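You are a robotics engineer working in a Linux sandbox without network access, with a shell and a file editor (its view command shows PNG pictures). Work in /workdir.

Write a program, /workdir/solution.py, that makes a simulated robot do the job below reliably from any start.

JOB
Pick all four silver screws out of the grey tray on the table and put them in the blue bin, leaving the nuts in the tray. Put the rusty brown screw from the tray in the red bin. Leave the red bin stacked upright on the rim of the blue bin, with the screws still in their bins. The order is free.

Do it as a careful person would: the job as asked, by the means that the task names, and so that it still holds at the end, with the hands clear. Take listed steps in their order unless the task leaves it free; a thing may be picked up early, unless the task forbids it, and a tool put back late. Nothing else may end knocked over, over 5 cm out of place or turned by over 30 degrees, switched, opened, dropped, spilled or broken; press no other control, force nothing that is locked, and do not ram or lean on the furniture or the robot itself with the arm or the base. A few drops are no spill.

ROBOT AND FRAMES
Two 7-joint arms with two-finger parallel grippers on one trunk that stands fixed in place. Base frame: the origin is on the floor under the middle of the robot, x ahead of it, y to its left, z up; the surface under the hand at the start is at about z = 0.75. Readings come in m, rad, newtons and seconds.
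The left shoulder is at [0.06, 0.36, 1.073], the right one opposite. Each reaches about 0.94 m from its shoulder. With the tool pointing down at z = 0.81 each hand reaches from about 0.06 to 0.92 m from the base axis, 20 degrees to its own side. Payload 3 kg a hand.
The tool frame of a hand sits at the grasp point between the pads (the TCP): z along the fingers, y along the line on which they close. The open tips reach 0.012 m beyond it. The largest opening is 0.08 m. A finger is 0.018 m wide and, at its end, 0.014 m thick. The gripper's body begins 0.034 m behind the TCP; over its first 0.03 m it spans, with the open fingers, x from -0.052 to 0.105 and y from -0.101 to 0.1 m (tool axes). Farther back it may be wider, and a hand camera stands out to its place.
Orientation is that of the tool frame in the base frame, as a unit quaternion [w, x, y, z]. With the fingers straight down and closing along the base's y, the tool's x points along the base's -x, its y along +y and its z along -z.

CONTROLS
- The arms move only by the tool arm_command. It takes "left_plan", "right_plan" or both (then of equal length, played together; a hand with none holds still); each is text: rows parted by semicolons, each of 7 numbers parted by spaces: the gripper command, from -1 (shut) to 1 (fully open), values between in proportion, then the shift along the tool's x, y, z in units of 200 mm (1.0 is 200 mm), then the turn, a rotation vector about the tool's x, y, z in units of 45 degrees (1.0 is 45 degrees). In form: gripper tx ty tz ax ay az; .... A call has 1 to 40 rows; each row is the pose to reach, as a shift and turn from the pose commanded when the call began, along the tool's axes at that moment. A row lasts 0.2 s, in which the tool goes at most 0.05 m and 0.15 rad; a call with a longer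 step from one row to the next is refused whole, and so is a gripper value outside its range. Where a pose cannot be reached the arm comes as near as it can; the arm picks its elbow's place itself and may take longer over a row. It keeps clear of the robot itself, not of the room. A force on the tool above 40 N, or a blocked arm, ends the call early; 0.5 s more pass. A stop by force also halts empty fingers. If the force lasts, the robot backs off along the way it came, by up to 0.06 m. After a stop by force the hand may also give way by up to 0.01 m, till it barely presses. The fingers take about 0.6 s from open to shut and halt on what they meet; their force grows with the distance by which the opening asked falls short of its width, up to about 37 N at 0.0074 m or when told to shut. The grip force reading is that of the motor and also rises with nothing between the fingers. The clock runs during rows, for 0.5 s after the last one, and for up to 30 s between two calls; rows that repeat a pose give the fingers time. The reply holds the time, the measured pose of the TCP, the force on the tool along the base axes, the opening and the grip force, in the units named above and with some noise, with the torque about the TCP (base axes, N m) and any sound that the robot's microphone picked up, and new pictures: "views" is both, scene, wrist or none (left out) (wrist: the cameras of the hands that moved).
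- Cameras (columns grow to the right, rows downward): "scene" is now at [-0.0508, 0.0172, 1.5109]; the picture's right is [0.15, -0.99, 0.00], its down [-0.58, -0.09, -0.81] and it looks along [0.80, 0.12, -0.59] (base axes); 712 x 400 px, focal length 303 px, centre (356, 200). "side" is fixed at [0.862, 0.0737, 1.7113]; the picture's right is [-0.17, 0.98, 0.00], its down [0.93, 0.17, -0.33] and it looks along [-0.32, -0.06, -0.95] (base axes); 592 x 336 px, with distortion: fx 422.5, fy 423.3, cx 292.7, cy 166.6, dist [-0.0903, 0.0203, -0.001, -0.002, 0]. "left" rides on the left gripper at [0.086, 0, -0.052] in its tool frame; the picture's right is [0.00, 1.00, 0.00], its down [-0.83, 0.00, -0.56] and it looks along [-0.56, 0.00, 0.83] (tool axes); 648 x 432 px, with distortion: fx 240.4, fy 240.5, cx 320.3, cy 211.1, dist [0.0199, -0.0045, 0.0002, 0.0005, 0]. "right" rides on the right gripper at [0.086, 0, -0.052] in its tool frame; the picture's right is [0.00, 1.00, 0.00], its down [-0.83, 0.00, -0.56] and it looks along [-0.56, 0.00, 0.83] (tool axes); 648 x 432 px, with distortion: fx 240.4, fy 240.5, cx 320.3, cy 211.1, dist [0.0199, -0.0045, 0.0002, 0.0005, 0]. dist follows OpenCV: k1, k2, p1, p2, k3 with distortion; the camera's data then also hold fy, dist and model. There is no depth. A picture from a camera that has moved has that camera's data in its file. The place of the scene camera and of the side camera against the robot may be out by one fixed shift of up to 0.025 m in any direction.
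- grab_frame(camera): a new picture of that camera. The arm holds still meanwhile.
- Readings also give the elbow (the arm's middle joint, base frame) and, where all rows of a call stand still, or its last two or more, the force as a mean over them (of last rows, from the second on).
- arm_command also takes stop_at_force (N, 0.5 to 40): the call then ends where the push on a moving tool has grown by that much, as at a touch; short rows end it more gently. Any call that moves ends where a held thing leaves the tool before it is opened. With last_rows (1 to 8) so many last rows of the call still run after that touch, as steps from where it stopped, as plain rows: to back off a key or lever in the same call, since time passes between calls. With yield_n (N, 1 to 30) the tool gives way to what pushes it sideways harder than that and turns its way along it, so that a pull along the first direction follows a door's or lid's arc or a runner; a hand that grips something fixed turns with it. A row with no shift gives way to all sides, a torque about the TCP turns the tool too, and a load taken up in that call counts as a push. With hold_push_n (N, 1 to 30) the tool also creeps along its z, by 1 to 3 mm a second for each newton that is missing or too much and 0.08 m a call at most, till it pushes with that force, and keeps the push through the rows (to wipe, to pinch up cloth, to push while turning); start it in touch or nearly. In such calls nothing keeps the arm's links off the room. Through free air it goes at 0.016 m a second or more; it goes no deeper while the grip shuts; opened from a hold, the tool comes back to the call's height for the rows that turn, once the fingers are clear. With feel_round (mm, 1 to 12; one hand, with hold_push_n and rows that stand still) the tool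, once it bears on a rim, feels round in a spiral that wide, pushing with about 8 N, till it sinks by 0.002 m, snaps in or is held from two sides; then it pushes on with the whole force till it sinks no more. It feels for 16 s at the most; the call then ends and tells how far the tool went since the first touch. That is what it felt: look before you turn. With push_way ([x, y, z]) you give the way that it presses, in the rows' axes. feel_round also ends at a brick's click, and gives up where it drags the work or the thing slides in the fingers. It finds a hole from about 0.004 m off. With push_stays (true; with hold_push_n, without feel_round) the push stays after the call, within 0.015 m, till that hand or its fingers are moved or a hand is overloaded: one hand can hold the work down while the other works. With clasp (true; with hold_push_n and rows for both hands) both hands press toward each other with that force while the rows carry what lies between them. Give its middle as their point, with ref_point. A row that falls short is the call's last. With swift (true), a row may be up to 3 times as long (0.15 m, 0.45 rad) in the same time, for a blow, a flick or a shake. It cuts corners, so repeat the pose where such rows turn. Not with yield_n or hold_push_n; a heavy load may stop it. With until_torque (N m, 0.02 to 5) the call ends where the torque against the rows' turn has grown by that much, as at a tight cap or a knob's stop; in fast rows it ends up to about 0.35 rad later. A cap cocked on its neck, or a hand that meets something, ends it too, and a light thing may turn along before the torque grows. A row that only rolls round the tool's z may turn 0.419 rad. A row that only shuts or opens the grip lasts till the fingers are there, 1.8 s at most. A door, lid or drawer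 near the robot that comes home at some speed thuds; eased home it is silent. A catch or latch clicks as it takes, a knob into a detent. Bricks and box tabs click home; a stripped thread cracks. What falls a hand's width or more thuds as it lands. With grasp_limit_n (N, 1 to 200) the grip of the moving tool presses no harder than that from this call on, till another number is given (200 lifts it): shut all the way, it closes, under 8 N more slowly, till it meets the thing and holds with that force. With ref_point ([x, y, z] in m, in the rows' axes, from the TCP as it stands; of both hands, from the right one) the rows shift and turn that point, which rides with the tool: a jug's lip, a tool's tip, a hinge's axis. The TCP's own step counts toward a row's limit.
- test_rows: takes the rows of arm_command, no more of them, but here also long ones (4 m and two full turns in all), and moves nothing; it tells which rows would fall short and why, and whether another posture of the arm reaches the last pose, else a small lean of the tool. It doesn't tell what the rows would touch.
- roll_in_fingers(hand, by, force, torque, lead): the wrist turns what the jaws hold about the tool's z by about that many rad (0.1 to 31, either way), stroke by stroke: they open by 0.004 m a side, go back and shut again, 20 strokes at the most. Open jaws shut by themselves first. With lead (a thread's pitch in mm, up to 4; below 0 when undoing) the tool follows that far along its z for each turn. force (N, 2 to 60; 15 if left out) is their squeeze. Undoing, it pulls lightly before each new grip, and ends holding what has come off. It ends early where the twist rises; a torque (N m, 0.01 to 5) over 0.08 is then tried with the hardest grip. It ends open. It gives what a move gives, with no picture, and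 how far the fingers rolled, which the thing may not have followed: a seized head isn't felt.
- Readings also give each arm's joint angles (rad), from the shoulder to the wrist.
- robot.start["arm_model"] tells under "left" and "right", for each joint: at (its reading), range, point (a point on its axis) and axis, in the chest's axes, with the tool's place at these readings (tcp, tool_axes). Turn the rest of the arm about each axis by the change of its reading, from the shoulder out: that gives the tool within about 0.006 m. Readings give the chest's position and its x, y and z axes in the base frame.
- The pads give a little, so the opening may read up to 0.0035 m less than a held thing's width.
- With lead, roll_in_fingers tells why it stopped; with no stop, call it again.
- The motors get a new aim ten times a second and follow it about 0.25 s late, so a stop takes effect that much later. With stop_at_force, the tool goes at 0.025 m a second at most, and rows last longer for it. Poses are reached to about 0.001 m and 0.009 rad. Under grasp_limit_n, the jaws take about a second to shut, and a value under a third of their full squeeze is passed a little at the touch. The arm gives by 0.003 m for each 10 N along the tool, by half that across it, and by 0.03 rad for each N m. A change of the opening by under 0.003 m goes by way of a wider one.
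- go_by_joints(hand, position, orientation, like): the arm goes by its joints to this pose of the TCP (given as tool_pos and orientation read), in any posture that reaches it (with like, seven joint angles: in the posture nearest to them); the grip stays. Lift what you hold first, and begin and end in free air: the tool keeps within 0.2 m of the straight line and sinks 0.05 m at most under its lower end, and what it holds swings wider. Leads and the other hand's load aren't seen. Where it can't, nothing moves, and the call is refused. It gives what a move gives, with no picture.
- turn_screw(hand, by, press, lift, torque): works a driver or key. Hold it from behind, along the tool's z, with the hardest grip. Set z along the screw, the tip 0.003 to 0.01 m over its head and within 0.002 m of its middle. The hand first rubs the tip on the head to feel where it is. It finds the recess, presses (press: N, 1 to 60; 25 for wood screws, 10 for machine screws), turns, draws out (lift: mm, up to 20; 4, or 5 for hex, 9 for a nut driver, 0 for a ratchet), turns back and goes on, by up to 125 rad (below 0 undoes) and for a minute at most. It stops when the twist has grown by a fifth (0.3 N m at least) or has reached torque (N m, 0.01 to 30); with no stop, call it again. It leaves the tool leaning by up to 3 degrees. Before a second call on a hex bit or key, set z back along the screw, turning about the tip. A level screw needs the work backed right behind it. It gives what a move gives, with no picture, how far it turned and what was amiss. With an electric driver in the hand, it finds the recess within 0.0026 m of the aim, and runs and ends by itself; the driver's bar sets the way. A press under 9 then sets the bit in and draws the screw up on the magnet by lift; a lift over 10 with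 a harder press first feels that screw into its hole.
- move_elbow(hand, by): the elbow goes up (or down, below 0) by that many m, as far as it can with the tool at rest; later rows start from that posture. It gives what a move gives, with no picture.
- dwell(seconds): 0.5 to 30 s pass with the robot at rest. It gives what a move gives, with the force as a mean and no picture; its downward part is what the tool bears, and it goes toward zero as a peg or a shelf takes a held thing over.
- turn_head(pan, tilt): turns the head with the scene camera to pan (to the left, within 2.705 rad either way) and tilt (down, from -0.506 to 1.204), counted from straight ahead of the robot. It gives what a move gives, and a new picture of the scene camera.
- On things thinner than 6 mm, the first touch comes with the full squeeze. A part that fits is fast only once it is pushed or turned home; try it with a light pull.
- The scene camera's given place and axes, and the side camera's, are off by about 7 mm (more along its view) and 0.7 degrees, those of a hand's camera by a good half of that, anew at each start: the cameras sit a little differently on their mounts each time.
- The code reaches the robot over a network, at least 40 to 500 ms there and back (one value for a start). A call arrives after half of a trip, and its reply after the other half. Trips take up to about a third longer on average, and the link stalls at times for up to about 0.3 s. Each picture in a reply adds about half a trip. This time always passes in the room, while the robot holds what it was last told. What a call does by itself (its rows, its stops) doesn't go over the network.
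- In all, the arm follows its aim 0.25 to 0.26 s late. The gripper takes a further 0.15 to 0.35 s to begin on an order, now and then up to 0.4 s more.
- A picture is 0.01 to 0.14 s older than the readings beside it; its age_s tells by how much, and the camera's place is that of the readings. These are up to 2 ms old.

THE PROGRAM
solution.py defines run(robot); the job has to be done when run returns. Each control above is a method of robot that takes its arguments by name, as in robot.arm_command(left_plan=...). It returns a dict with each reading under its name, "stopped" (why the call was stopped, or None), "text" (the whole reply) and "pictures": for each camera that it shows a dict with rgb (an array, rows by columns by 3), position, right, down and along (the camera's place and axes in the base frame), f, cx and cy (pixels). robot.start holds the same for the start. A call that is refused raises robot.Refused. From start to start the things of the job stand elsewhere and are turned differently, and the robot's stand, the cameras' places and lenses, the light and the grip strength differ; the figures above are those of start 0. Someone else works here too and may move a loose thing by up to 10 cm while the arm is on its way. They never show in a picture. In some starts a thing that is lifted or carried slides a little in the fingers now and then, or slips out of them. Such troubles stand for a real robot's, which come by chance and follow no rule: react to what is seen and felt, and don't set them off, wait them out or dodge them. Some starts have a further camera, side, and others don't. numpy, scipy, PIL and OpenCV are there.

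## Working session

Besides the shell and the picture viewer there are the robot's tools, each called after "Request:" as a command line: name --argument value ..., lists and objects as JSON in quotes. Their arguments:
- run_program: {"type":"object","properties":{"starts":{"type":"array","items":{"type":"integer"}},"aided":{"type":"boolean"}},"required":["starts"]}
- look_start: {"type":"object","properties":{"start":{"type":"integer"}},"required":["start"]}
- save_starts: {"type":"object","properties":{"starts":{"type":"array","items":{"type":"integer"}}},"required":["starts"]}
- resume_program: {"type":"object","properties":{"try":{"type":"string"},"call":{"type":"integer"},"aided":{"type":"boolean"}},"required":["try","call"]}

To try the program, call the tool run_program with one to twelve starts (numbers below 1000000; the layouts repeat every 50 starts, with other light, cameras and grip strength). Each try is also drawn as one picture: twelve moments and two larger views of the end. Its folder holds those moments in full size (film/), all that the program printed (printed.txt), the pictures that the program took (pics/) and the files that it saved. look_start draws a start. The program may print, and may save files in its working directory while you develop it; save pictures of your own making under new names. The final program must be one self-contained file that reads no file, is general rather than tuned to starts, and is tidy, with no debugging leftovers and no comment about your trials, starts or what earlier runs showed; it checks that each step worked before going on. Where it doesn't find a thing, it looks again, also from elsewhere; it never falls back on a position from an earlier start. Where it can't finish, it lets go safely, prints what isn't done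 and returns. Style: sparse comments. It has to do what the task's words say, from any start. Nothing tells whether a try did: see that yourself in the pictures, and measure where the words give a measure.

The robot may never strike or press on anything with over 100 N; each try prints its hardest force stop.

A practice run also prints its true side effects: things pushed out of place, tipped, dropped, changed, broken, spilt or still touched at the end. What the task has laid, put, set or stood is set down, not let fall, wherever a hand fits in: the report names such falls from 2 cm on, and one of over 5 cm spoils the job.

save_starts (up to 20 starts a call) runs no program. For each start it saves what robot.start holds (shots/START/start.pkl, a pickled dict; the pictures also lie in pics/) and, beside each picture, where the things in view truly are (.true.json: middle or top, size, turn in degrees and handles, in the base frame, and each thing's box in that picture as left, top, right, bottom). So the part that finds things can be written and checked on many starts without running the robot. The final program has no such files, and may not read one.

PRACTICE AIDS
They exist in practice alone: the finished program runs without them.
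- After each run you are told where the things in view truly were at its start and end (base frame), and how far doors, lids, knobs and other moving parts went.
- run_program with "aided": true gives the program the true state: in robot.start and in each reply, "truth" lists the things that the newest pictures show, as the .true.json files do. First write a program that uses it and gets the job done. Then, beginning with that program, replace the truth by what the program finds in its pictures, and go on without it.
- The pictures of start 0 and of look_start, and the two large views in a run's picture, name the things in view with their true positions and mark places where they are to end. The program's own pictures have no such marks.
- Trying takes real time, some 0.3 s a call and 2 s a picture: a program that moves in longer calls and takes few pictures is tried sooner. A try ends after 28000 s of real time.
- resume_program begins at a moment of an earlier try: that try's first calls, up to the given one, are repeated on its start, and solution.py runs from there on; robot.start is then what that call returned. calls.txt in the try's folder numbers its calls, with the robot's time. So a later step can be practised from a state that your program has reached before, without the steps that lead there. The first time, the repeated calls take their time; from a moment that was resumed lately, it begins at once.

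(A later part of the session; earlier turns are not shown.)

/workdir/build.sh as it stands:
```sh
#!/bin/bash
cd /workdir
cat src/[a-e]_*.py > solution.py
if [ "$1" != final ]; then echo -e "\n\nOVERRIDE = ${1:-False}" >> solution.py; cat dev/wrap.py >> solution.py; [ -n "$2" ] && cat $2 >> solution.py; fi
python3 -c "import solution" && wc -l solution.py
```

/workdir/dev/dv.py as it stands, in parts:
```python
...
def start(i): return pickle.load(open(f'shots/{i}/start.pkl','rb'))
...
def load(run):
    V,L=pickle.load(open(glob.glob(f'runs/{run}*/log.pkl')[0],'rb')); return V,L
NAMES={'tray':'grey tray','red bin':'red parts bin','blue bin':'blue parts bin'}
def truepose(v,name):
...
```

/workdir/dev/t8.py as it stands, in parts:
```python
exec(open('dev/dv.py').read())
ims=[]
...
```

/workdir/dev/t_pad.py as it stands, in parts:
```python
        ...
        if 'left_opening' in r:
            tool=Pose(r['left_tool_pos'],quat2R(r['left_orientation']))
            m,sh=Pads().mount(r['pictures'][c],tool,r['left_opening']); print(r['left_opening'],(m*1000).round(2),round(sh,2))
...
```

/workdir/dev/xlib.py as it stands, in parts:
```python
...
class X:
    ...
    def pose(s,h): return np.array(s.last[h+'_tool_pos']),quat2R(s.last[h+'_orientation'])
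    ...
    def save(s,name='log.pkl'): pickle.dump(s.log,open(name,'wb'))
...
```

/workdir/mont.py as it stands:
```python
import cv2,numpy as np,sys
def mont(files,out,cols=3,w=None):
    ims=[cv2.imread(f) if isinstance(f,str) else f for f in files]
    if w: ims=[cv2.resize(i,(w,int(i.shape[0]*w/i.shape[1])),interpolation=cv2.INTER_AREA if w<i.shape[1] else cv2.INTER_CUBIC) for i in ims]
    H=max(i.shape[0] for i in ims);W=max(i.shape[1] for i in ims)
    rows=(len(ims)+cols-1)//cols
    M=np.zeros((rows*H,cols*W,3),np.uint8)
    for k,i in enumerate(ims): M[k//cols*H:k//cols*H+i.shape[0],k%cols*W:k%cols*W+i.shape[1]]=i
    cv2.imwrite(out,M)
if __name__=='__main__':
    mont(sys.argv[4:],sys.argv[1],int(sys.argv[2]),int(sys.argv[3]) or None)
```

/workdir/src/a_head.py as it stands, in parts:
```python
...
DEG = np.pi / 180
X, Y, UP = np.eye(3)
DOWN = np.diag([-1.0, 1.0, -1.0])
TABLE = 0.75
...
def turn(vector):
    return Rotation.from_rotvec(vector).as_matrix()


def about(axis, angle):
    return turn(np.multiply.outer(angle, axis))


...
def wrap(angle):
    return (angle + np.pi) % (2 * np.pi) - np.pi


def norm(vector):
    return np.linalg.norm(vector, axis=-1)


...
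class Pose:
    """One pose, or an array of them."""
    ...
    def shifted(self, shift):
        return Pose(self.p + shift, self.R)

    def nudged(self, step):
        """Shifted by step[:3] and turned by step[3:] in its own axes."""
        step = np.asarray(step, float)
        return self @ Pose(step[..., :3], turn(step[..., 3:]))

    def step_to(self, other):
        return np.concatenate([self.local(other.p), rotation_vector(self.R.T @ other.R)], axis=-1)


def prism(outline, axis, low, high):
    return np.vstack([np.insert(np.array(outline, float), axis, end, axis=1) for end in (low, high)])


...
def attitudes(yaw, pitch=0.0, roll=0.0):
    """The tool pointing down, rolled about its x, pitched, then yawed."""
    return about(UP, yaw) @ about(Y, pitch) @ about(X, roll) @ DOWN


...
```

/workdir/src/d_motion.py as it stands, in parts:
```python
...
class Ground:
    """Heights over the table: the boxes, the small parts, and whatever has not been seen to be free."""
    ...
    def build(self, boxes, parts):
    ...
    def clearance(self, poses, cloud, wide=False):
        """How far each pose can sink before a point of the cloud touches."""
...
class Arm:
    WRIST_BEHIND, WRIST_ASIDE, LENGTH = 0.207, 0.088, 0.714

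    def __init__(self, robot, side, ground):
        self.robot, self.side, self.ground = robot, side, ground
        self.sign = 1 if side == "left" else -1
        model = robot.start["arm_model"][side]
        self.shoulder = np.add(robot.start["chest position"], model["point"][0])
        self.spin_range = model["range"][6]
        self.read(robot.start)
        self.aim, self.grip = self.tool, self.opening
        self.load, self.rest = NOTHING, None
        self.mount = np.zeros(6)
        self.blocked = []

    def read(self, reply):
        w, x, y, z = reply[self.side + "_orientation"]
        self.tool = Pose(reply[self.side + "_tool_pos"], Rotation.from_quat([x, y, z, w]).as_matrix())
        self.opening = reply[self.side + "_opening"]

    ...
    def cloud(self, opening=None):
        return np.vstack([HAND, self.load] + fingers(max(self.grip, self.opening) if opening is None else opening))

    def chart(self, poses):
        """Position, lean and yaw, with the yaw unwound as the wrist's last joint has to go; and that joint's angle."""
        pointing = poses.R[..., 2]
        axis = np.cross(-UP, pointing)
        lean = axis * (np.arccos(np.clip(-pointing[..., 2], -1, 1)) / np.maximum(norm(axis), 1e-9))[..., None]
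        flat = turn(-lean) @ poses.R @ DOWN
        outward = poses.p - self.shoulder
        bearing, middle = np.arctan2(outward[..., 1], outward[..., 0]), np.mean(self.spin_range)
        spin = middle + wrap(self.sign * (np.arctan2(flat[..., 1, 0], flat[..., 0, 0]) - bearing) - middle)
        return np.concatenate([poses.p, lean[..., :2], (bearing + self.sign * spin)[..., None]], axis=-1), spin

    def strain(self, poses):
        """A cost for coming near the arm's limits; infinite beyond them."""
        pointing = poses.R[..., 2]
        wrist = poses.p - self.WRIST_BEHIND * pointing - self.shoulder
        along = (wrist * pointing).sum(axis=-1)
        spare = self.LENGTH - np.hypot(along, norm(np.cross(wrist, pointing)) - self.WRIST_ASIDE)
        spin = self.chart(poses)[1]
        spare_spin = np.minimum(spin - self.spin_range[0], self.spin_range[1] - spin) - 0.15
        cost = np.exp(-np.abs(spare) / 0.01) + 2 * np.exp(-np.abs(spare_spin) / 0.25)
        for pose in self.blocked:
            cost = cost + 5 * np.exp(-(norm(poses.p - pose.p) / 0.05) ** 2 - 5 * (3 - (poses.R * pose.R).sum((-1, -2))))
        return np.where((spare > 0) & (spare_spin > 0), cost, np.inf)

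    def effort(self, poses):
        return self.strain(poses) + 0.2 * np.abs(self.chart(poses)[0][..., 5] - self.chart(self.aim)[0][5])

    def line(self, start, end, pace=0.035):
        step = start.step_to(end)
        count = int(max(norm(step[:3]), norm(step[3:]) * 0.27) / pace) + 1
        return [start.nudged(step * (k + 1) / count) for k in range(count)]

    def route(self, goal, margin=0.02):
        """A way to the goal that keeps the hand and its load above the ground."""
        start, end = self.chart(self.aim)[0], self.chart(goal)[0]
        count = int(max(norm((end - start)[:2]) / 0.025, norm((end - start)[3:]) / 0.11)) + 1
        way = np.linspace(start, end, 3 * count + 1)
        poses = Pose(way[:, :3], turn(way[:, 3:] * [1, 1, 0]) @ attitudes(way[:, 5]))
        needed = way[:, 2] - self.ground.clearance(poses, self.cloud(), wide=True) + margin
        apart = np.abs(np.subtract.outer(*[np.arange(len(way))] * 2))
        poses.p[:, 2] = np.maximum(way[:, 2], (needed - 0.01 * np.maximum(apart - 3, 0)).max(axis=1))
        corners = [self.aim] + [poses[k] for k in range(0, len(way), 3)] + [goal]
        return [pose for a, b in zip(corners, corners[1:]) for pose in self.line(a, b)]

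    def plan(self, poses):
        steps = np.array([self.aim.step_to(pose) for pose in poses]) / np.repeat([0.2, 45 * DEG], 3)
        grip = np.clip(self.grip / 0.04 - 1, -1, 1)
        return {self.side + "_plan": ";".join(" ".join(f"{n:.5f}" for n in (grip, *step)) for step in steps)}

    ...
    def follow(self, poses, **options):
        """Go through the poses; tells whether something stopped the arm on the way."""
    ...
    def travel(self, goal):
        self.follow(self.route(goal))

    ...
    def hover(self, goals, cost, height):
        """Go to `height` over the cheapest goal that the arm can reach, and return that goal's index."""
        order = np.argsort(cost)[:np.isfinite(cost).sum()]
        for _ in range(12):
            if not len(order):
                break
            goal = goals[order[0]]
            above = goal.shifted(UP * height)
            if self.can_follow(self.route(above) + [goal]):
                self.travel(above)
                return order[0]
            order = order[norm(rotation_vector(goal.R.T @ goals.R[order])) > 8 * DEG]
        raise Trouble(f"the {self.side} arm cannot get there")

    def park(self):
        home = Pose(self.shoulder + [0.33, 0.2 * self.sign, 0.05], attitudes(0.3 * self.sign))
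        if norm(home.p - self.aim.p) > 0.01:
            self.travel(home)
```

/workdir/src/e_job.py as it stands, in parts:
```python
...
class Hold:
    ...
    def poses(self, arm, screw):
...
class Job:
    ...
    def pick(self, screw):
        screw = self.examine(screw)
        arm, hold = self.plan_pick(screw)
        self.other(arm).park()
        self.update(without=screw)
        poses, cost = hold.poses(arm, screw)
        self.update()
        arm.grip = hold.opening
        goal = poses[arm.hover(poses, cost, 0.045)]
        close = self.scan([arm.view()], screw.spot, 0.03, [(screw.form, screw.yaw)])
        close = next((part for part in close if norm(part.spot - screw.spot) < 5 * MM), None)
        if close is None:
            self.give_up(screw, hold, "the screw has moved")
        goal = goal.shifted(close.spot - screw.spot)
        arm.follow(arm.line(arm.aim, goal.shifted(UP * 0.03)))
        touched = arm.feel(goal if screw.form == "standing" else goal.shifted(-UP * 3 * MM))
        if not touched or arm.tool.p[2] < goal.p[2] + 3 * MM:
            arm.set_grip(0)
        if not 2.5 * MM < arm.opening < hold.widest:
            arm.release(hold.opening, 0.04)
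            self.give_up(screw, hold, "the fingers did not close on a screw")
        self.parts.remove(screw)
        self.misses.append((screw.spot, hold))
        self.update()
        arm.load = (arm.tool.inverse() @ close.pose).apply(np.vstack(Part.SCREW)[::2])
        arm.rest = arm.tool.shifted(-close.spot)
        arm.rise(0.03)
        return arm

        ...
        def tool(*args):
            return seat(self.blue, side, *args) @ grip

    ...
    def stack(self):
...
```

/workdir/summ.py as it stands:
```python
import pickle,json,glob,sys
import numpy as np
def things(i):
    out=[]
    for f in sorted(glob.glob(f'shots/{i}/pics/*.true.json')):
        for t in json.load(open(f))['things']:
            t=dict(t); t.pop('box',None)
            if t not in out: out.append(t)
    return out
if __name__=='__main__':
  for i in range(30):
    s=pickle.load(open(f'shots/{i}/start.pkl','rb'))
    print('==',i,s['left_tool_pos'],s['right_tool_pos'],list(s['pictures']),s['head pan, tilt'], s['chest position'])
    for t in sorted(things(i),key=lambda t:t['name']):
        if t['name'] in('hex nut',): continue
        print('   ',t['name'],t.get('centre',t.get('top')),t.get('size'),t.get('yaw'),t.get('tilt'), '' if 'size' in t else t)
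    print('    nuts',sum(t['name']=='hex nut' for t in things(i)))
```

```bash
cd /workdir; cat > dev/t7.py <<'E'
import pickle,numpy as np,sys,cv2
np.set_printoptions(suppress=True,linewidth=200,precision=2)
from scipy.spatial.transform import Rotation as Ro
def sw(e):
    s=1 if e[2]=='left' else -1
    S=np.array([.06,.36*s,1.073]); w,x,y,z=e[4]; R=Ro.from_quat([x,y,z,w]).as_matrix()
    W=np.array(e[3])-.207*R[:,2]; a=(W-S)/np.linalg.norm(W-S); E=np.array(e[6])-S; E=E-a*(E@a)
    u=np.array([0,0,1.])-a*a[2]; u/=np.linalg.norm(u); v=np.cross(u,a)*s
    return np.degrees(np.arctan2(E@v,E@u)),np.linalg.norm(W-S),np.degrees(np.arccos(-R[2,2]))
if __name__=='__main__':
  for run in sys.argv[1:]:
    V,L=pickle.load(open(f'runs/{run}/log.pkl','rb'))
    last=None
    for e in L:
        if e[0]=='move' and e[2]=='left':
            s=sw(e)
            if last is None or np.linalg.norm(np.subtract(e[3],last))>.09: print(e[1],np.array(e[3]),np.array(e[5]),'swivel %.0f d %.2f lean %.0f'%s)
            last=e[3]
E
python3 dev/t7.py 011_start13
```

```text
3 [0.39 0.56 1.12] [-0.26 -0.56 -0.25  2.46 -0.14  1.23 -0.12] swivel 8 d 0.46 lean 0
7 [0.6  0.29 1.06] [0.01 0.   0.11 2.09 0.   1.05 0.38] swivel -0 d 0.58 lean 0
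12 [0.39 0.56 1.12] [-0.56 -0.53  0.01  2.46  0.01  1.22 -0.26] swivel -0 d 0.47 lean 0
15 [0.33 0.26 1.07] [-0.16 -0.98  0.47  2.81  0.4   1.28  0.26] swivel -26 d 0.35 lean 0
20 [0.39 0.56 1.12] [-0.53 -0.54 -0.02  2.47 -0.01  1.22 -0.24] swivel 1 d 0.46 lean 0
33 [0.57 0.02 0.9 ] [ 0.05  0.49  0.57  1.96 -0.36  0.8   1.09] swivel 16 d 0.62 lean 0
46 [0.63 0.31 0.93] [-0.99  0.55  1.14  2.1  -0.65  0.91 -1.82] swivel 30 d 0.57 lean 0
56 [ 0.62 -0.14  0.9 ] [ 0.25  0.94  0.72  1.28 -0.62  1.14 -0.03] swivel 36 d 0.75 lean 0
69 [0.62 0.31 0.93] [-1.07  0.64  1.22  2.11 -0.76  0.94 -2.04] swivel 36 d 0.57 lean 0
79 [ 0.66 -0.14  0.9 ] [ 0.32  1.08  0.69  1.   -0.64  1.24 -0.12] swivel 38 d 0.78 lean 0
92 [0.63 0.31 0.93] [-1.02  0.61  1.19  2.09 -0.73  0.93 -2.05] swivel 34 d 0.57 lean 0
100 [0.64 0.31 0.93] [-0.69  0.43  0.82  2.06 -0.42  0.83 -0.41] swivel 20 d 0.59 lean 0
110 [ 0.56 -0.13  0.9 ] [ 0.19  0.78  0.73  1.58 -0.59  1.02  0.58] swivel 31 d 0.70 lean 0
123 [0.62 0.31 0.93] [-1.08  0.7   1.26  2.1  -0.83  0.98 -1.99] swivel 41 d 0.57 lean 0
131 [0.63 0.31 0.93] [-1.08  0.7   1.26  2.09 -0.81  0.99 -2.  ] swivel 40 d 0.57 lean 0
141 [ 0.53 -0.08  0.9 ] [-0.1   0.8   1.    1.8  -0.79  1.01 -0.35] swivel 40 d 0.64 lean 0
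154 [0.39 0.56 1.12] [-0.77 -0.53  0.19  2.45  0.1   1.22 -0.34] swivel -6 d 0.47 lean 0
166 [ 0.56 -0.04  0.9 ] [-0.02  0.65  0.79  1.83 -0.58  0.91  1.3 ] swivel 28 d 0.64 lean 0
179 [0.36 0.27 0.93] [-1.85  1.04  1.95  2.89 -1.07  1.15 -1.85] swivel 53 d 0.32 lean 0
224 [0.45 0.   0.97] [-0.67  0.67  1.52  2.2  -0.79  1.06 -1.59] swivel 40 d 0.54 lean 0
227 [0.28 0.12 0.79] [-1.02  1.37  1.33  2.79 -1.73  1.3  -0.85] swivel 82 d 0.33 lean 0/workdir/dev/t7.py:9: RuntimeWarning: invalid value encountered in arccos
  return np.degrees(np.arctan2(E@v,E@u)),np.linalg.norm(W-S),np.degrees(np.arccos(-R[2,2]))
```

```bash
cd /workdir; python3 - <<'E'
exec(open('dev/dv.py').read())
V,L=load('011_start13')
for e in L:
    if e[0]=='move' and 226<e[1]<238: print(e[1],e[2],e[3],e[5],e[6],repr(e[9][:330]))
import json
for i in range(30):
    T={}
    for f in glob.glob(f'shots/{i}/pics/*.true.json'):
        j=json.load(open(f)); j=j if isinstance(j,list) else j.get('things',j)
        for t in j: T[t['name']]=t
    print(i,' | '.join(f"{n[:4]} {T[n]['centre'][0]:.2f},{T[n]['centre'][1]:.2f} {T[n]['yaw']-(90 if 'bin' in n else 0):.0f}" for n in ('grey tray','blue parts bin','red parts bin') if n in T))
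E
```

```text
227 left [0.2847, 0.1246, 0.7935] [-1.021, 1.372, 1.328, 2.786, -1.726, 1.304, -0.853] [0.2931, 0.5865, 1.1177] ''
228 left [0.2863, 0.1247, 0.7624] [-0.979, 1.382, 1.225, 2.752, -1.826, 1.274, -0.836] [0.3013, 0.5783, 1.1063] ''
229 left [0.2864, 0.1248, 0.7625] [-0.979, 1.382, 1.225, 2.752, -1.826, 1.274, -0.836] [0.3013, 0.5783, 1.1063] ''
230 left [0.2856, 0.1259, 0.8213] [-1.058, 1.365, 1.428, 2.812, -1.642, 1.335, -0.867] [0.2844, 0.5916, 1.127] ''
231 left [0.2869, 0.1272, 0.8291] [-1.072, 1.361, 1.456, 2.815, -1.616, 1.342, -0.871] [0.2793, 0.5946, 1.131] ''
232 left [0.287, 0.1271, 0.8291] [-1.072, 1.361, 1.456, 2.815, -1.616, 1.344, -0.871] [0.2793, 0.5946, 1.131] ''
233 left [0.287, 0.1271, 0.8291] [-1.072, 1.361, 1.456, 2.815, -1.616, 1.344, -0.871] [0.2793, 0.5946, 1.131] ''
234 left [0.287, 0.1271, 0.8291] [-1.072, 1.361, 1.456, 2.815, -1.616, 1.344, -0.871] [0.2793, 0.5946, 1.131] ''
0 grey 0.75,-0.10 -90 | blue 0.67,0.18 -268 | red  0.52,0.28 89
1 grey 0.71,-0.05 -90 | blue 0.65,0.20 21 | red  0.34,0.01 79
2 grey 0.80,-0.23 -90 | blue 0.66,0.02 -1 | red  0.42,0.04 49
3 grey 0.83,-0.10 -90 | blue 0.86,0.18 -118 | red  0.66,0.27 9
4 grey 0.75,-0.08 -90 | blue 0.83,0.22 -246 | red  0.35,0.09 -136
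5 grey 0.75,-0.13 -90 | blue 0.76,0.16 -209 | red  0.26,0.13 -63
6 grey 0.75,0.04 -90 | blue 0.74,0.35 -254 | red  0.27,0.18 -201
7 grey 0.68,-0.05 -90 | blue 0.74,0.25 -158 | red  0.29,0.26 -82
8 grey 0.75,0.10 -90 | blue 0.78,0.47 -102 | red  0.40,0.55 -84
9 grey 0.56,-0.05 -90 | blue 0.47,0.33 -179 | red  0.23,0.04 -264
10 grey 0.75,0.01 -90 | blue 0.65,0.35 33 | red  0.38,0.05 -120
11 grey 0.70,-0.20 -90 | blue 0.71,0.14 -19 | red  0.50,0.20 -233
12 grey 0.75,-0.18 -90 | blue 0.69,0.18 -55 | red  0.39,0.11 -88
13 grey 0.59,-0.05 -90 | blue 0.63,0.32 -133 | red  0.36,0.28 -193
14 grey 0.75,-0.16 -90 | blue 0.89,0.12 -58 | red  0.31,0.09 -256
15 grey 0.73,-0.05 -90 | blue 0.78,0.32 -186 | red  0.29,0.09 88
16 grey 0.75,-0.18 -90 | blue 0.67,0.16 -234 | red  0.33,-0.16 23
17 grey 0.80,-0.10 -90 | blue 0.58,0.16 -247 | red  0.32,-0.02 84
18 blue 0.68,0.27 83 | red  0.35,-0.02 3
19 grey 0.75,-0.22 -90 | blue 0.80,0.14 -244 | red  0.57,0.03 -10
20 grey 0.75,0.17 -90 | blue 0.69,0.43 -23 | red  0.41,0.19 -88
21 grey 0.70,-0.05 -90 | blue 0.77,0.31 -134 | red  0.33,0.13 -137
22 grey 0.80,-0.15 -90 | blue 0.69,0.15 -254 | red  0.55,0.12 -85
23 grey 0.75,-0.20 -90 | blue 0.62,0.12 -265 | red  0.32,-0.03 -263
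24 grey 0.75,-0.22 -90 | blue 0.65,0.15 61 | red  0.28,-0.04 -174
25 grey 0.56,-0.10 -90 | blue 0.58,0.23 -54 | red  0.33,0.28 -241
26 grey 0.75,-0.12 -90 | blue 0.84,0.16 -114 | red  0.46,0.21 -127
27 grey 0.75,0.12 -90 | blue 0.71,0.48 72 | red  0.30,0.46 -91
28 grey 0.75,0.03 -90 | blue 0.75,0.34 -58 | red  0.33,0.37 -233
29 grey 0.80,-0.03 -90 | blue 0.54,0.36 -124 | red  0.42,0.04 -100
```

```bash
cd /workdir; sed -n '228,234p' runs/011_start13/calls.txt | cut -c1-160; cat > dev/x1.py <<'E'

def run(robot):
    g = Ground(); g.unknown[:] = TABLE; g.build([], [])
    class R:
        def __getattr__(s, n): return getattr(robot, n)
    print({k: robot.start[k] for k in ("left_tool_pos", "left_joint angles")}, "arm_model" in robot.start)
    robot.start.setdefault("arm_model", {s: dict(point=[[.06, .36 * k, 0]], range=[[0, 0]] * 6 + [[-3.65, 2.08]]) for s, k in (("left", 1), ("right", -1))})
    robot.start.setdefault("chest position", [0, 0, 1.073])
    a = Arm(robot, "left", g)
    for d in ([0, 0, .1], [.1, 0, 0], [0, .1, 0], [0, -.1, 0], [.07, 0, .07], [-.05, 0, 0]):
        print(d, robot.test_rows(**a.plan(a.line(a.aim, a.aim.shifted(d))))["text"][:250])
    r = robot.arm_command(**a.plan(a.line(a.aim, a.aim.shifted([0, .1, 0]))))
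    print(repr(r["stopped"]), r["text"][:600])
    a.read(r); a.aim = a.tool
    r = robot.move_elbow(hand="left", by=0.3)
    print(r["text"][:300], r["left_joint angles"], r["left_elbow"])
    try:
        r = robot.go_by_joints(hand="left", position=[.39, .56, 1.12], orientation=[0, 0, 1, 0], like=[-.5, -.54, 0, 2.47, 0, 1.22, -.5])
        print(r["text"][:300], r["left_joint angles"], r["left_elbow"])
    except robot.Refused as e:
        print("refused", e)
E
./build.sh False dev/x1.py
```

```text
228 351.0 s arm_command
229 352.9 s arm_command
230 353.9 s arm_command
231 355.0 s arm_command
232 356.0 s arm_command
233 357.0 s arm_command
234 358.1 s arm_command
1371 solution.py
```

Request:
resume_program --try "011_start13" --call 231

```text
start 13: the program ran to its end; ended at 362 s after 9 calls; force stops 0; side effects: none; picture: runs/012_start13/film.png
truly, at the start (base frame, m): button head screw middle [0.542, 0.01, 0.826], turned -90.0 degrees; blue parts bin middle [0.634, 0.315, 0.787], turned -43.0 degrees; button head screw middle [0.53, -0.11, 0.819], turned -90.0 degrees; button head screw middle [0.602, -0.11, 0.826], turned -90.0 degrees; button head screw middle [0.65, -0.11, 0.819], turned -90.0 degrees; rusty screw middle [0.53, -0.05, 0.819], turned -90.0 degrees; red parts bin middle [0.365, 0.278, 0.787], turned -103.0 degrees; blue bin's stacking rim top [0.635, 0.316, 0.819], turned -43.0 degrees; hex nut middle [0.627, -0.037, 0.817], turned -71.0 degrees; grey tray middle [0.592, -0.05, 0.809], turned -90.0 degrees; hex nut middle [0.618, -0.018, 0.817], turned -105.0 degrees; hex nut middle [0.644, -0.035, 0.817], turned -48.0 degrees; foam insert middle [0.592, -0.05, 0.784], turned -90.0 degrees; hex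 nut middle [0.649, -0.024, 0.817], turned -85.0 degrees; hex nut middle [0.64, 0.007, 0.817], turned -62.0 degrees; hex nut middle [0.669, -0.009, 0.82], turned -139.0 degrees
truly, at the end (base frame, m): button head screw middle [0.591, 0.304, 0.757], turned 82.0 degrees; blue parts bin middle [0.634, 0.315, 0.787], turned -43.0 degrees; button head screw middle [0.633, 0.276, 0.757], turned -58.0 degrees; button head screw middle [0.658, 0.329, 0.757], turned 51.0 degrees; rusty screw middle [0.278, 0.121, 0.754], turned -63.0 degrees; red parts bin middle [0.394, 0.582, 0.787], turned -70.0 degrees; blue bin's stacking rim top [0.635, 0.316, 0.819], turned -43.0 degrees; gauge lifting knob middle [0.5, -0.815, 0.919], slid to -0.0 (shut 0.0, open 0.025); scale power key middle [0.472, -0.549, 0.784], slid to -0.0 (shut 0.0, open 0.002); scale tare key middle [0.472, -0.585, 0.784], slid to -0.0 (shut 0.0, open 0.002); gauge power key middle [0.486, -0.815, 0.886], slid to -0.0 (shut 0.0, open 0.002); scale part dial middle [0.481, -0.692, 0.793], turned to -45.0 degrees (shut -45.0, open 45.0); counting scale middle [0.57, -0.62, 0.782], turned -90.0 degrees; pick-up magnet middle [0.58, 0.56, 0.783], turned -90.0 degrees; yellow test screw middle [0.506, 0.722, 0.754], turned -120.0 degrees; black test screw middle [0.56, 0.74, 0.768], turned -90.0 degrees
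truly, parts that move: scale power key slides from 0 (shut) to 2 (open) mm: -0 at the start, -0 to -0 on the way, -0 at the end; scale tare key slides from 0 (shut) to 2 (open) mm: -0 at the start, -0 to -0 on the way, -0 at the end; top right small parts cabinet drawer slides from 0 (shut) to 125 (open) mm: 0 at the start, 0 to 0 on the way, 0 at the end; middle right small parts cabinet drawer slides from 0 (shut) to 125 (open) mm: 0 at the start, 0 to 0 on the way, 0 at the end; bottom right small parts cabinet drawer slides from 0 (shut) to 125 (open) mm: 0 at the start, 0 to 0 on the way, 0 at the end; gauge lifting knob slides from 0 (shut) to 25 (open) mm: -0 at the start, -0 to -0 on the way, -0 at the end; gauge power key slides from 0 (shut) to 2 (open) mm: -0 at the start, -0 to -0 on the way, -0 at the end; scale part dial turns from -45 (shut) to 45 (open) degrees: -45 at the start, -45 to -45 on the way, -45 at the end
{'left_tool_pos': [0.287, 0.127, 0.8293], 'left_joint angles': [-1.072, 1.361, 1.456, 2.815, -1.616, 1.342, -0.871]} True
[0, 0, 0.1] left hand would fall short: row 1, 2, 3 (row 1: the arm would meet the robot's body; short by 0.034 m and 0.0 rad; another posture of the arm reaches the last pose)
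[0.1, 0, 0] every row is in reach
[0, 0.1, 0] left hand would fall short: row 1, 2, 3 (row 1: the arm would meet the robot's body; short by 0.033 m and 0.0 rad; another posture of the arm reaches the last pose)
[0, -0.1, 0] every row is in reach
[0.07, 0, 0.07] every row is in reach
[-0.05, 0, 0] left hand would fall short: row 1, 2 (row 1: the arm would meet the robot's body; short by 0.025 m and 0.0 rad; another posture of the arm reaches the last pose)
None time_s: 356.6
left_tool_pos: [0.2871, 0.1269, 0.8293]
left_orientation: [-0.002, 0.965, 0.264, 0.003]
left_wrist_force: [0.3, 0.0, 0.6]
left_torque: [-0.04, 0.01, -0.01]
left_opening: 0.0215
left_gripper_force: 0.0
left_joint angles: [-1.072, 1.361, 1.456, 2.815, -1.616, 1.344, -0.871]
left_elbow: [0.2788, 0.5953, 1.1292]
left hand out of reach, approached as far as the arm can: row 1 (row 1: the arm would meet the robot's body; short by 0.033 m and 0.0 rad)
right_tool_pos: [0.3915, -0.5585, 1.1221]
right_orientation: [0.0, 0.148, 0.989, 0.004]
right_wrist_force: [-0.4, -0.7, 0.9]
right_torque
time_s: 357.6
left_tool_pos: [0.2871, 0.1269, 0.8293]
left_orientation: [-0.002, 0.965, 0.264, 0.003]
left_wrist_force: [0.4, -0.4, 0.8]
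left_torque: [0.01, 0.0, -0.01]
left_opening: 0.0215
left_gripper_force: 0.1
left_joint angles: [-1.072, 1.361, 1.456, 2.815, -1.616, 1.344, -0.871]
left_elbow: [0 [-1.072, 1.361, 1.456, 2.815, -1.616, 1.344, -0.871] [0.2788, 0.5953, 1.1292]
time_s: 361.6
left_tool_pos: [0.39, 0.5604, 1.1206]
left_orientation: [-0.001, 0.001, 1.0, -0.002]
left_wrist_force: [0.5, 0.0, 0.0]
left_torque: [-0.01, -0.02, 0.0]
left_opening: 0.0215
left_gripper_force: 0.2
left_joint angles: [-0.529, -0.532, -0.016, 2.466, -0.005, 1.211, -0.541]
left_elbow: [-0 [-0.529, -0.532, -0.016, 2.466, -0.005, 1.211, -0.541] [-0.0211, 0.3135, 1.3881]
```

```bash
cd /workdir; cat > dev/t8.py <<'E'
exec(open('dev/dv.py').read())
from t7 import sw
rows=[]
for run in sorted(glob.glob('runs/0{09,11}_*'.replace('{09,11}','11'))+glob.glob('runs/009_*')):
    V,L=pickle.load(open(run+'/log.pkl','rb'))
    for e in L:
        if e[0]=='move' and len(e)>6:
            rows.append((1 if e[2]=='left' else -1,*e[3],*e[4],*e[5],*sw(e)))
A=np.array(rows); np.save('v/moves.npy',A); print(A.shape)
s=A[:,0]; P=Pose(A[:,1:4],Rotation.from_quat(A[:,[5,6,7,4]]).as_matrix()); J=A[:,8:15]
S=np.column_stack([s*0+.06,s*.36,s*0+1.073])
pt=P.R[...,2]; axis=np.cross(-UP,pt); lean=axis*(np.arccos(np.clip(-pt[:,2],-1,1))/np.maximum(norm(axis),1e-9))[:,None]
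flat=turn(-lean)@P.R@DOWN; yaw_=np.arctan2(flat[:,1,0],flat[:,0,0])
W=P.p-.207*pt-S
for name,o in(('tcp',P.p-S),('wrist',W)):
    b=np.arctan2(o[:,1],o[:,0]); r=wrap(J[:,6]-s*(yaw_-b))
    print(name,np.percentile(r,[0,1,10,50,90,99,100]).round(2))
d=norm(W[:,:2])
for lo,hi in zip([0,.3,.35,.4,.5,.6,.7,.75,.78],[.3,.35,.4,.5,.6,.7,.75,.78,1]):
    k=(d>=lo)&(d<hi)
    if k.any(): print(lo,k.sum(),'res',np.percentile(r[k],[0,10,50,90,100]).round(2),'swivel',np.nanpercentile(A[k,15],[0,10,50,90,100]).round(0),'j7',J[k,6].min(),J[k,6].max())
al=(W*pt).sum(1); spare=.714-np.hypot(al,norm(np.cross(W,pt))-.088)
print(np.sort(spare)[:200:8].round(4))
E
python3 dev/t8.py 2>&1 | grep -v Warn
```

```text
  return np.degrees(np.arctan2(E@v,E@u)),np.linalg.norm(W-S),np.degrees(np.arccos(-R[2,2]))
(874, 18)
tcp [-1.22 -1.14 -0.73  0.12  0.59  1.03  1.08]
wrist [-1.26 -1.09 -0.74  0.12  0.58  0.9   0.97]
0 7 res [-0.84 -0.83 -0.81  0.05  0.67] swivel [-70. -67. -64.   3.  47.] j7 -0.52 0.26
0.3 19 res [-1.26 -0.99  0.76  0.96  0.97] swivel [-41. -38.  53.  83.  84.] j7 -2.07 0.421
0.35 123 res [-1.1  -1.08 -0.46  0.5   0.71] swivel [-73. -63. -21.  38.  58.] j7 -2.993 1.58
0.4 66 res [-0.86 -0.79  0.44  0.85  0.89] swivel [-70. -56.   1.  36.  54.] j7 -3.313 1.902
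0.5 128 res [-0.83 -0.77  0.02  0.68  0.82] swivel [-79. -68.   2.  41.  66.] j7 -3.091 1.36
0.6 176 res [-0.74 -0.62  0.38  0.55  0.63] swivel [-82. -54.  26.  54.  68.] j7 -2.756 1.325
0.7 93 res [-0.51 -0.16  0.32  0.45  0.49] swivel [-62. -18.  29.  53.  59.] j7 -2.77 1.054
0.75 159 res [-0.53 -0.4   0.04  0.33  0.39] swivel [-95. -76.   5.  52.  62.] j7 -3.29 1.424
0.78 103 res [-0.35 -0.3   0.06  0.28  0.31] swivel [-95. -84.   9.  54.  77.] j7 -3.234 1.405
[-0.    0.    0.01  0.01  0.01  0.01  0.01  0.01  0.01  0.01  0.01  0.02  0.02  0.02  0.02  0.02  0.02  0.02  0.02  0.02  0.03  0.03  0.03  0.03  0.03]
```

```bash
cd /workdir; cat >> dev/t8.py <<'E'
sp=s*(yaw_-b); sp=J[:,6]-r
F=np.column_stack([s*0+1,s*b,W[:,2],d,sp,s*b*d,W[:,2]*d])
for side in(1,-1):
    k=(s==side)&(d>.3)
    c=np.linalg.lstsq(F[k],r[k],rcond=None)[0]; print(side,k.sum(),c.round(2),np.std(r[k]).round(2),np.std(r[k]-F[k]@c).round(2))
im=np.full((500,1400,3),255,np.uint8)
for i in range(len(A)):
    o=0 if s[i]>0 else 700
    col=cv2.applyColorMap(np.uint8([[np.clip((sp[i]+3.5)/5.5*255,0,255)]]),cv2.COLORMAP_JET)[0,0].tolist()
    cv2.circle(im,(int(o+450+s[i]*b[i]*300),int(250-r[i]*180)),3,col,-1)
for o in(0,700): cv2.line(im,(o+450,0),(o+450,500),0)
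cv2.line(im,(0,250),(1400,250),0); cv2.imwrite('v/a.png',im)
E
python3 dev/t8.py 2>&1 | tail -2
```

```text
1 558 [-0.94  0.09  2.1   1.24 -0.14  0.17 -2.86] 0.54 0.49
-1 309 [ 0.87 -0.13 -1.52 -1.03 -0.07  0.08  1.1 ] 0.27 0.22
```

View /workdir/v/a.png

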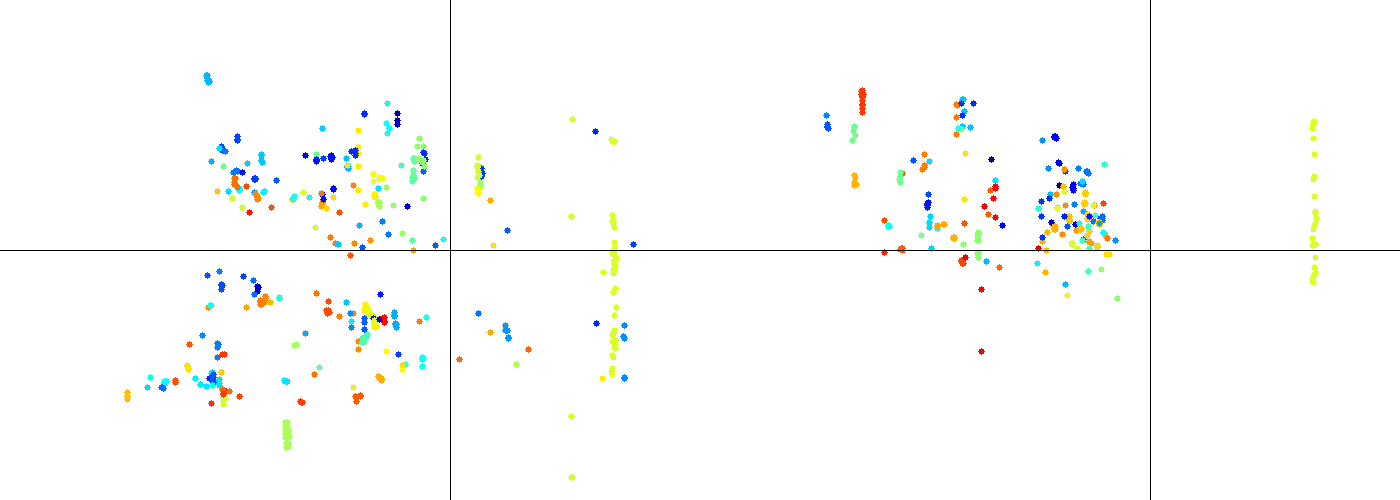

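```bash
cd /workdir; python3 - <<'E'
import sys; sys.path.insert(0,'/workdir/dev'); from sub import sub
s=open('src/d_motion.py').read()
a=s.index('    def chart(self, poses):'); b=s.index('    def plan(self, poses):')
s=s[:a]+'''    def chart(self, poses):
        """The wrist's bearing and distance from the shoulder, the tool's height and lean, the last joint's angle."""
        pointing = poses.R[..., 2]
        axis = np.cross(-UP, pointing)
        lean = axis * (np.arccos(np.clip(-pointing[..., 2], -1, 1)) / np.maximum(norm(axis), 1e-9))[..., None]
        flat = turn(-lean) @ poses.R @ DOWN
        wrist = poses.p - self.WRIST_BEHIND * pointing - self.shoulder
        bearing, middle = np.arctan2(wrist[..., 1], wrist[..., 0]), np.mean(self.spin_range)
        spin = middle + wrap(self.sign * (np.arctan2(flat[..., 1, 0], flat[..., 0, 0]) - bearing) - middle)
        return np.stack([bearing, norm(wrist[..., :2]), poses.p[..., 2], lean[..., 0], lean[..., 1], spin], axis=-1)

    def unchart(self, way):
        bearing, radius, height, *lean, spin = way.T
        R = turn(np.column_stack([*lean, 0 * spin])) @ attitudes(bearing + self.sign * spin)
        p = self.shoulder + about(UP, bearing) @ X * radius[:, None] + self.WRIST_BEHIND * R[..., 2]
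        return Pose(np.column_stack([p[:, :2], height]), R)

    def strain(self, poses):
        """A cost for coming near the arm's limits or a pose that it has failed at; infinite beyond the limits."""
        pointing = poses.R[..., 2]
        wrist = poses.p - self.WRIST_BEHIND * pointing - self.shoulder
        along = (wrist * pointing).sum(axis=-1)
        spare = self.LENGTH - np.hypot(along, norm(np.cross(wrist, pointing)) - self.WRIST_ASIDE)
        spin = self.chart(poses)[..., 5]
        spare_spin = np.minimum(spin - self.spin_range[0], self.spin_range[1] - spin) - 0.15
        cost = 3 * np.exp(-np.abs(spare) / 0.008) + 3 * np.exp(-np.abs(spare_spin) / 0.3)
        cost += (np.maximum(self.ROOMY - norm(wrist), 0) / 0.04) ** 2
        cost += sum(5 * likeness(poses, pose) for pose in self.blocked)
        return np.where((spare > 0) & (spare_spin > 0), cost, np.inf)

    def effort(self, poses):
        return self.strain(poses) + 0.2 * np.abs(self.chart(poses)[..., 5] - self.chart(self.aim)[5])

    def route(self, start, goal, margin=0.02):
        """A way round the shoulder that keeps the hand and its load above the ground."""
        ends = self.chart(start), self.chart(goal)
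        count = 3 * int(max(np.abs(ends[1] - ends[0]) / [0.04, 0.025, 1, 0.11, 0.11, 0.11]) + 1)
        way, steps = np.linspace(*ends, count + 1), np.arange(count + 1)
        outward = np.minimum(ends[0][1] + 0.01 * steps, ends[1][1] + 0.01 * steps[::-1])
        way[:, 1] = np.maximum(way[:, 1], np.minimum(outward, self.ROOMY))
        needed = way[:, 2] - self.ground.clearance(self.unchart(way), self.cloud(), wide=True) + margin
        apart = np.abs(np.subtract.outer(steps, steps))
        way[:, 2] = np.maximum(way[:, 2], (needed - 0.01 * np.maximum(apart - 3, 0)).max(axis=1))
        corners = [start, *self.unchart(way[::3]), goal]
        return [pose for a, b in zip(corners, corners[1:]) for pose in line(a, b)]

'''+s[b:]
s=s.replace('WRIST_BEHIND, WRIST_ASIDE, LENGTH = 0.207, 0.088, 0.714','WRIST_BEHIND, WRIST_ASIDE, LENGTH, ROOMY = 0.207, 0.088, 0.714, 0.4')
s=s.replace('self.line(','line(').replace('self.follow(self.route(goal))','self.follow(self.route(self.aim, goal))').replace('self.route(above)','self.route(self.aim, above)')
open('src/d_motion.py','w').write(s)
s=open('src/e_job.py').read().replace('arm.line(','line('); open('src/e_job.py','w').write(s)
sub('a','def prism(outline','''def line(start, end, pace=0.035):
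    step = start.step_to(end)
    count = int(max(norm(step[:3]), norm(step[3:]) * 0.27) / pace) + 1
    return [start.nudged(step * (k + 1) / count) for k in range(count)]


def likeness(poses, pose):
    return np.exp(-(norm(poses.p - pose.p) / 0.05) ** 2 - 6 * (3 - (poses.R * pose.R).sum(axis=(-1, -2))))


def prism(outline''')
E
grep -n "line = \|line)" src/b_vision.py
cat > dev/x1.py <<'E'

def run(robot):
    g = Ground(); g.unknown[:] = TABLE; g.build([], [])
    a = Arm(robot, "left", g); b = Arm(robot, "right", g)
    a.park(); b.park()
    r = robot.move_elbow(hand="left", by=0.3); print(r["left_joint angles"], r["time_s"])
    def test(p, spin, z):
        bearing = np.arctan2(*(p - a.shoulder[:2])[::-1])
        goal = Pose([*p, z], attitudes(bearing + spin))
        way = a.route(a.aim, Pose([*p, 0.93], goal.R)) + line(Pose([*p, 0.93], goal.R), goal)
        t = robot.test_rows(**a.plan(way[::-1][::len(way) // 40 + 1][::-1]))["text"]
        return "." if "fall short" not in t else "B" if "body" in t else t[t.index("joint") + 6] if "joint" in t else "S" if "stretched" in t else "?"
    for deg in (30, 0, -25, -45, -65):
        print(deg, " ".join(f"{r}:" + "".join(test(a.shoulder[:2] + r * np.array([np.cos(deg * DEG), np.sin(deg * DEG)]), s, 0.79) for s in (-3, -2.3, -1.5, -.8, 0, .8, 1.5)) for r in (.24, .27, .30, .33, .36, .40)))
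    for p in ((.29, -.26), (.33, -.28), (.26, -.13), (.27, -.18), (.33, -.37), (.23, -.04), (.23, .04), (.36, -.28)):
        print(p, "".join(test(np.array(p), s, 0.79) for s in (-3, -2.3, -1.5, -.8, 0, .8, 1.5)))
E
./build.sh False dev/x1.py
```

```text
109:    def leaves(self, view, line):
130:        line = pixels[:, None] + steps[:, None] * normals[:, None]
133:        score = (fall * self.leaves(view, line))[:, 3:-3]
253:    def leaves(self, view, line):
254:        inside = sample(self.hue(view), line)
1378 solution.py
```

Request:
run_program --starts '[13]' --aided true

```text
start 13: the program ran to its end; ended at 48 s after 269 calls; force stops 0; side effects: none; picture: runs/013_start13/film.png
truly, at the start (base frame, m): button head screw middle [0.542, 0.01, 0.826], turned -90.0 degrees; blue parts bin middle [0.634, 0.315, 0.787], turned -43.0 degrees; button head screw middle [0.53, -0.11, 0.819], turned -90.0 degrees; button head screw middle [0.602, -0.11, 0.826], turned -90.0 degrees; button head screw middle [0.65, -0.11, 0.819], turned -90.0 degrees; rusty screw middle [0.53, -0.05, 0.819], turned -90.0 degrees; red parts bin middle [0.365, 0.278, 0.787], turned -103.0 degrees; blue bin's stacking rim top [0.635, 0.316, 0.819], turned -43.0 degrees; hex nut middle [0.627, -0.037, 0.817], turned -71.0 degrees; grey tray middle [0.592, -0.05, 0.809], turned -90.0 degrees; hex nut middle [0.618, -0.018, 0.817], turned -105.0 degrees; hex nut middle [0.644, -0.035, 0.817], turned -48.0 degrees; foam insert middle [0.592, -0.05, 0.784], turned -90.0 degrees; hex nut middle [0.649, -0.024, 0.817], turned -85.0 degrees; hex nut middle [0.64, 0.007, 0.817], turned -62.0 degrees; hex nut middle [0.669, -0.009, 0.82], turned -139.0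 degrees
truly, at the end (base frame, m): button head screw middle [0.542, 0.01, 0.826], turned -90.0 degrees; blue parts bin middle [0.634, 0.315, 0.787], turned -43.0 degrees; button head screw middle [0.602, -0.11, 0.826], turned -90.0 degrees; button head screw middle [0.65, -0.11, 0.819], turned -90.0 degrees; rusty screw middle [0.53, -0.05, 0.819], turned -90.0 degrees; red parts bin middle [0.365, 0.278, 0.787], turned -103.0 degrees; blue bin's stacking rim top [0.635, 0.316, 0.819], turned -43.0 degrees; gauge lifting knob middle [0.5, -0.815, 0.919], slid to -0.0 (shut 0.0, open 0.025); scale power key middle [0.472, -0.549, 0.784], slid to -0.0 (shut 0.0, open 0.002); scale tare key middle [0.472, -0.585, 0.784], slid to -0.0 (shut 0.0, open 0.002); gauge power key middle [0.486, -0.815, 0.886], slid to -0.0 (shut 0.0, open 0.002); scale part dial middle [0.481, -0.692, 0.793], turned to -45.0 degrees (shut -45.0, open 45.0); counting scale middle [0.57, -0.62, 0.782], turned -90.0 degrees; pick-up magnet middle [0.58, 0.56, 0.783], turned -90.0 degrees; yellow test screw middle [0.506, 0.722, 0.754], turned -120.0 degrees; black test screw middle [0.56, 0.74, 0.768], turned -90.0 degrees
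truly, parts that move: scale power key slides from 0 (shut) to 2 (open) mm: -0 at the start, -0 to -0 on the way, -0 at the end; scale tare key slides from 0 (shut) to 2 (open) mm: -0 at the start, -0 to -0 on the way, -0 at the end; gauge lifting knob slides from 0 (shut) to 25 (open) mm: -0 at the start, -0 to -0 on the way, -0 at the end; gauge power key slides from 0 (shut) to 2 (open) mm: -0 at the start, -0 to -0 on the way, -0 at the end; scale part dial turns from -45 (shut) to 45 (open) degrees: -45 at the start, -45 to -45 on the way, -45 at the end
[-0.267, -0.553, -0.243, 2.464, -0.136, 1.22, -0.127] 11.3
30 0.24:BBBBB22 0.27:B...... 0.3:....... 0.33:....... 0.36:....... 0.4:.......
0 0.24:22BBB22 0.27:2...... 0.3:2...... 0.33:2...... 0.36:2...... 0.4:2......
-25 0.24:2BB2222 0.27:2...... 0.3:2...... 0.33:2...... 0.36:2...... 0.4:2......
-45 0.24:2222222 0.27:22..... 0.3:22..... 0.33:27..... 0.36:27..... 0.4:27.....
-65 0.24:2B22222 0.27:2B..... 0.3:2B..... 0.33:2B..... 0.36:2B..... 0.4:2B.....
(0.29, -0.26) 72.....
(0.33, -0.28) 77.....
(0.26, -0.13) 27.....
(0.27, -0.18) 22.....
(0.33, -0.37) 77.....
(0.23, -0.04) 2B.....
(0.23, 0.04) 2B.....
(0.36, -0.28) 77.....
```

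```bash
cd /workdir; cat > dev/x1.py <<'E'

def run(robot):
    g = Ground(); g.unknown[:] = TABLE; g.build([], [])
    a = Arm(robot, "left", g); b = Arm(robot, "right", g)
    b.park()
    def show(tag, r):
        S = a.shoulder; W = a.tool.p - .207 * a.tool.R[:, 2]; ax = (W - S) / norm(W - S); E = np.array(r["left_elbow"]) - S; E = E - ax * (E @ ax)
        u = UP - ax * ax[2]; u /= norm(u); v = np.cross(u, ax)
        print(tag, np.round(r["left_joint angles"], 2), "sw %.0f" % np.degrees(np.arctan2(E @ v, E @ u)), r["time_s"])
    def go(way):
        goal = a.unchart(np.array([way], float))[0]
        try: a.travel(goal)
        except Trouble: print("short")
        show(way, robot.dwell(seconds=0.5))
    def up():
        r = robot.move_elbow(hand="left", by=0.3); a.read(r); show("   elbow", r)
    for s in (0, -1, -2, -3, -2, 0, 1.5, 0): go([0, .5, 1.0, 0, 0, s])
    up()
    go([-.6, .4, .95, 0, 0, -2.5]); go([-.6, .4, .95, 0, 0, -3.1]); up(); up()
    go([-.6, .75, .92, 0, 0, -3.1]); up()
    go([0, .75, .92, 0, 0, 1.5]); up()
    go([-.6, .3, .92, 0, 0, 0]); up()
    go([0, .3, .92, 0, 0, -3]); up()
E
./build.sh False dev/x1.py
```

```text
1385 solution.py
```

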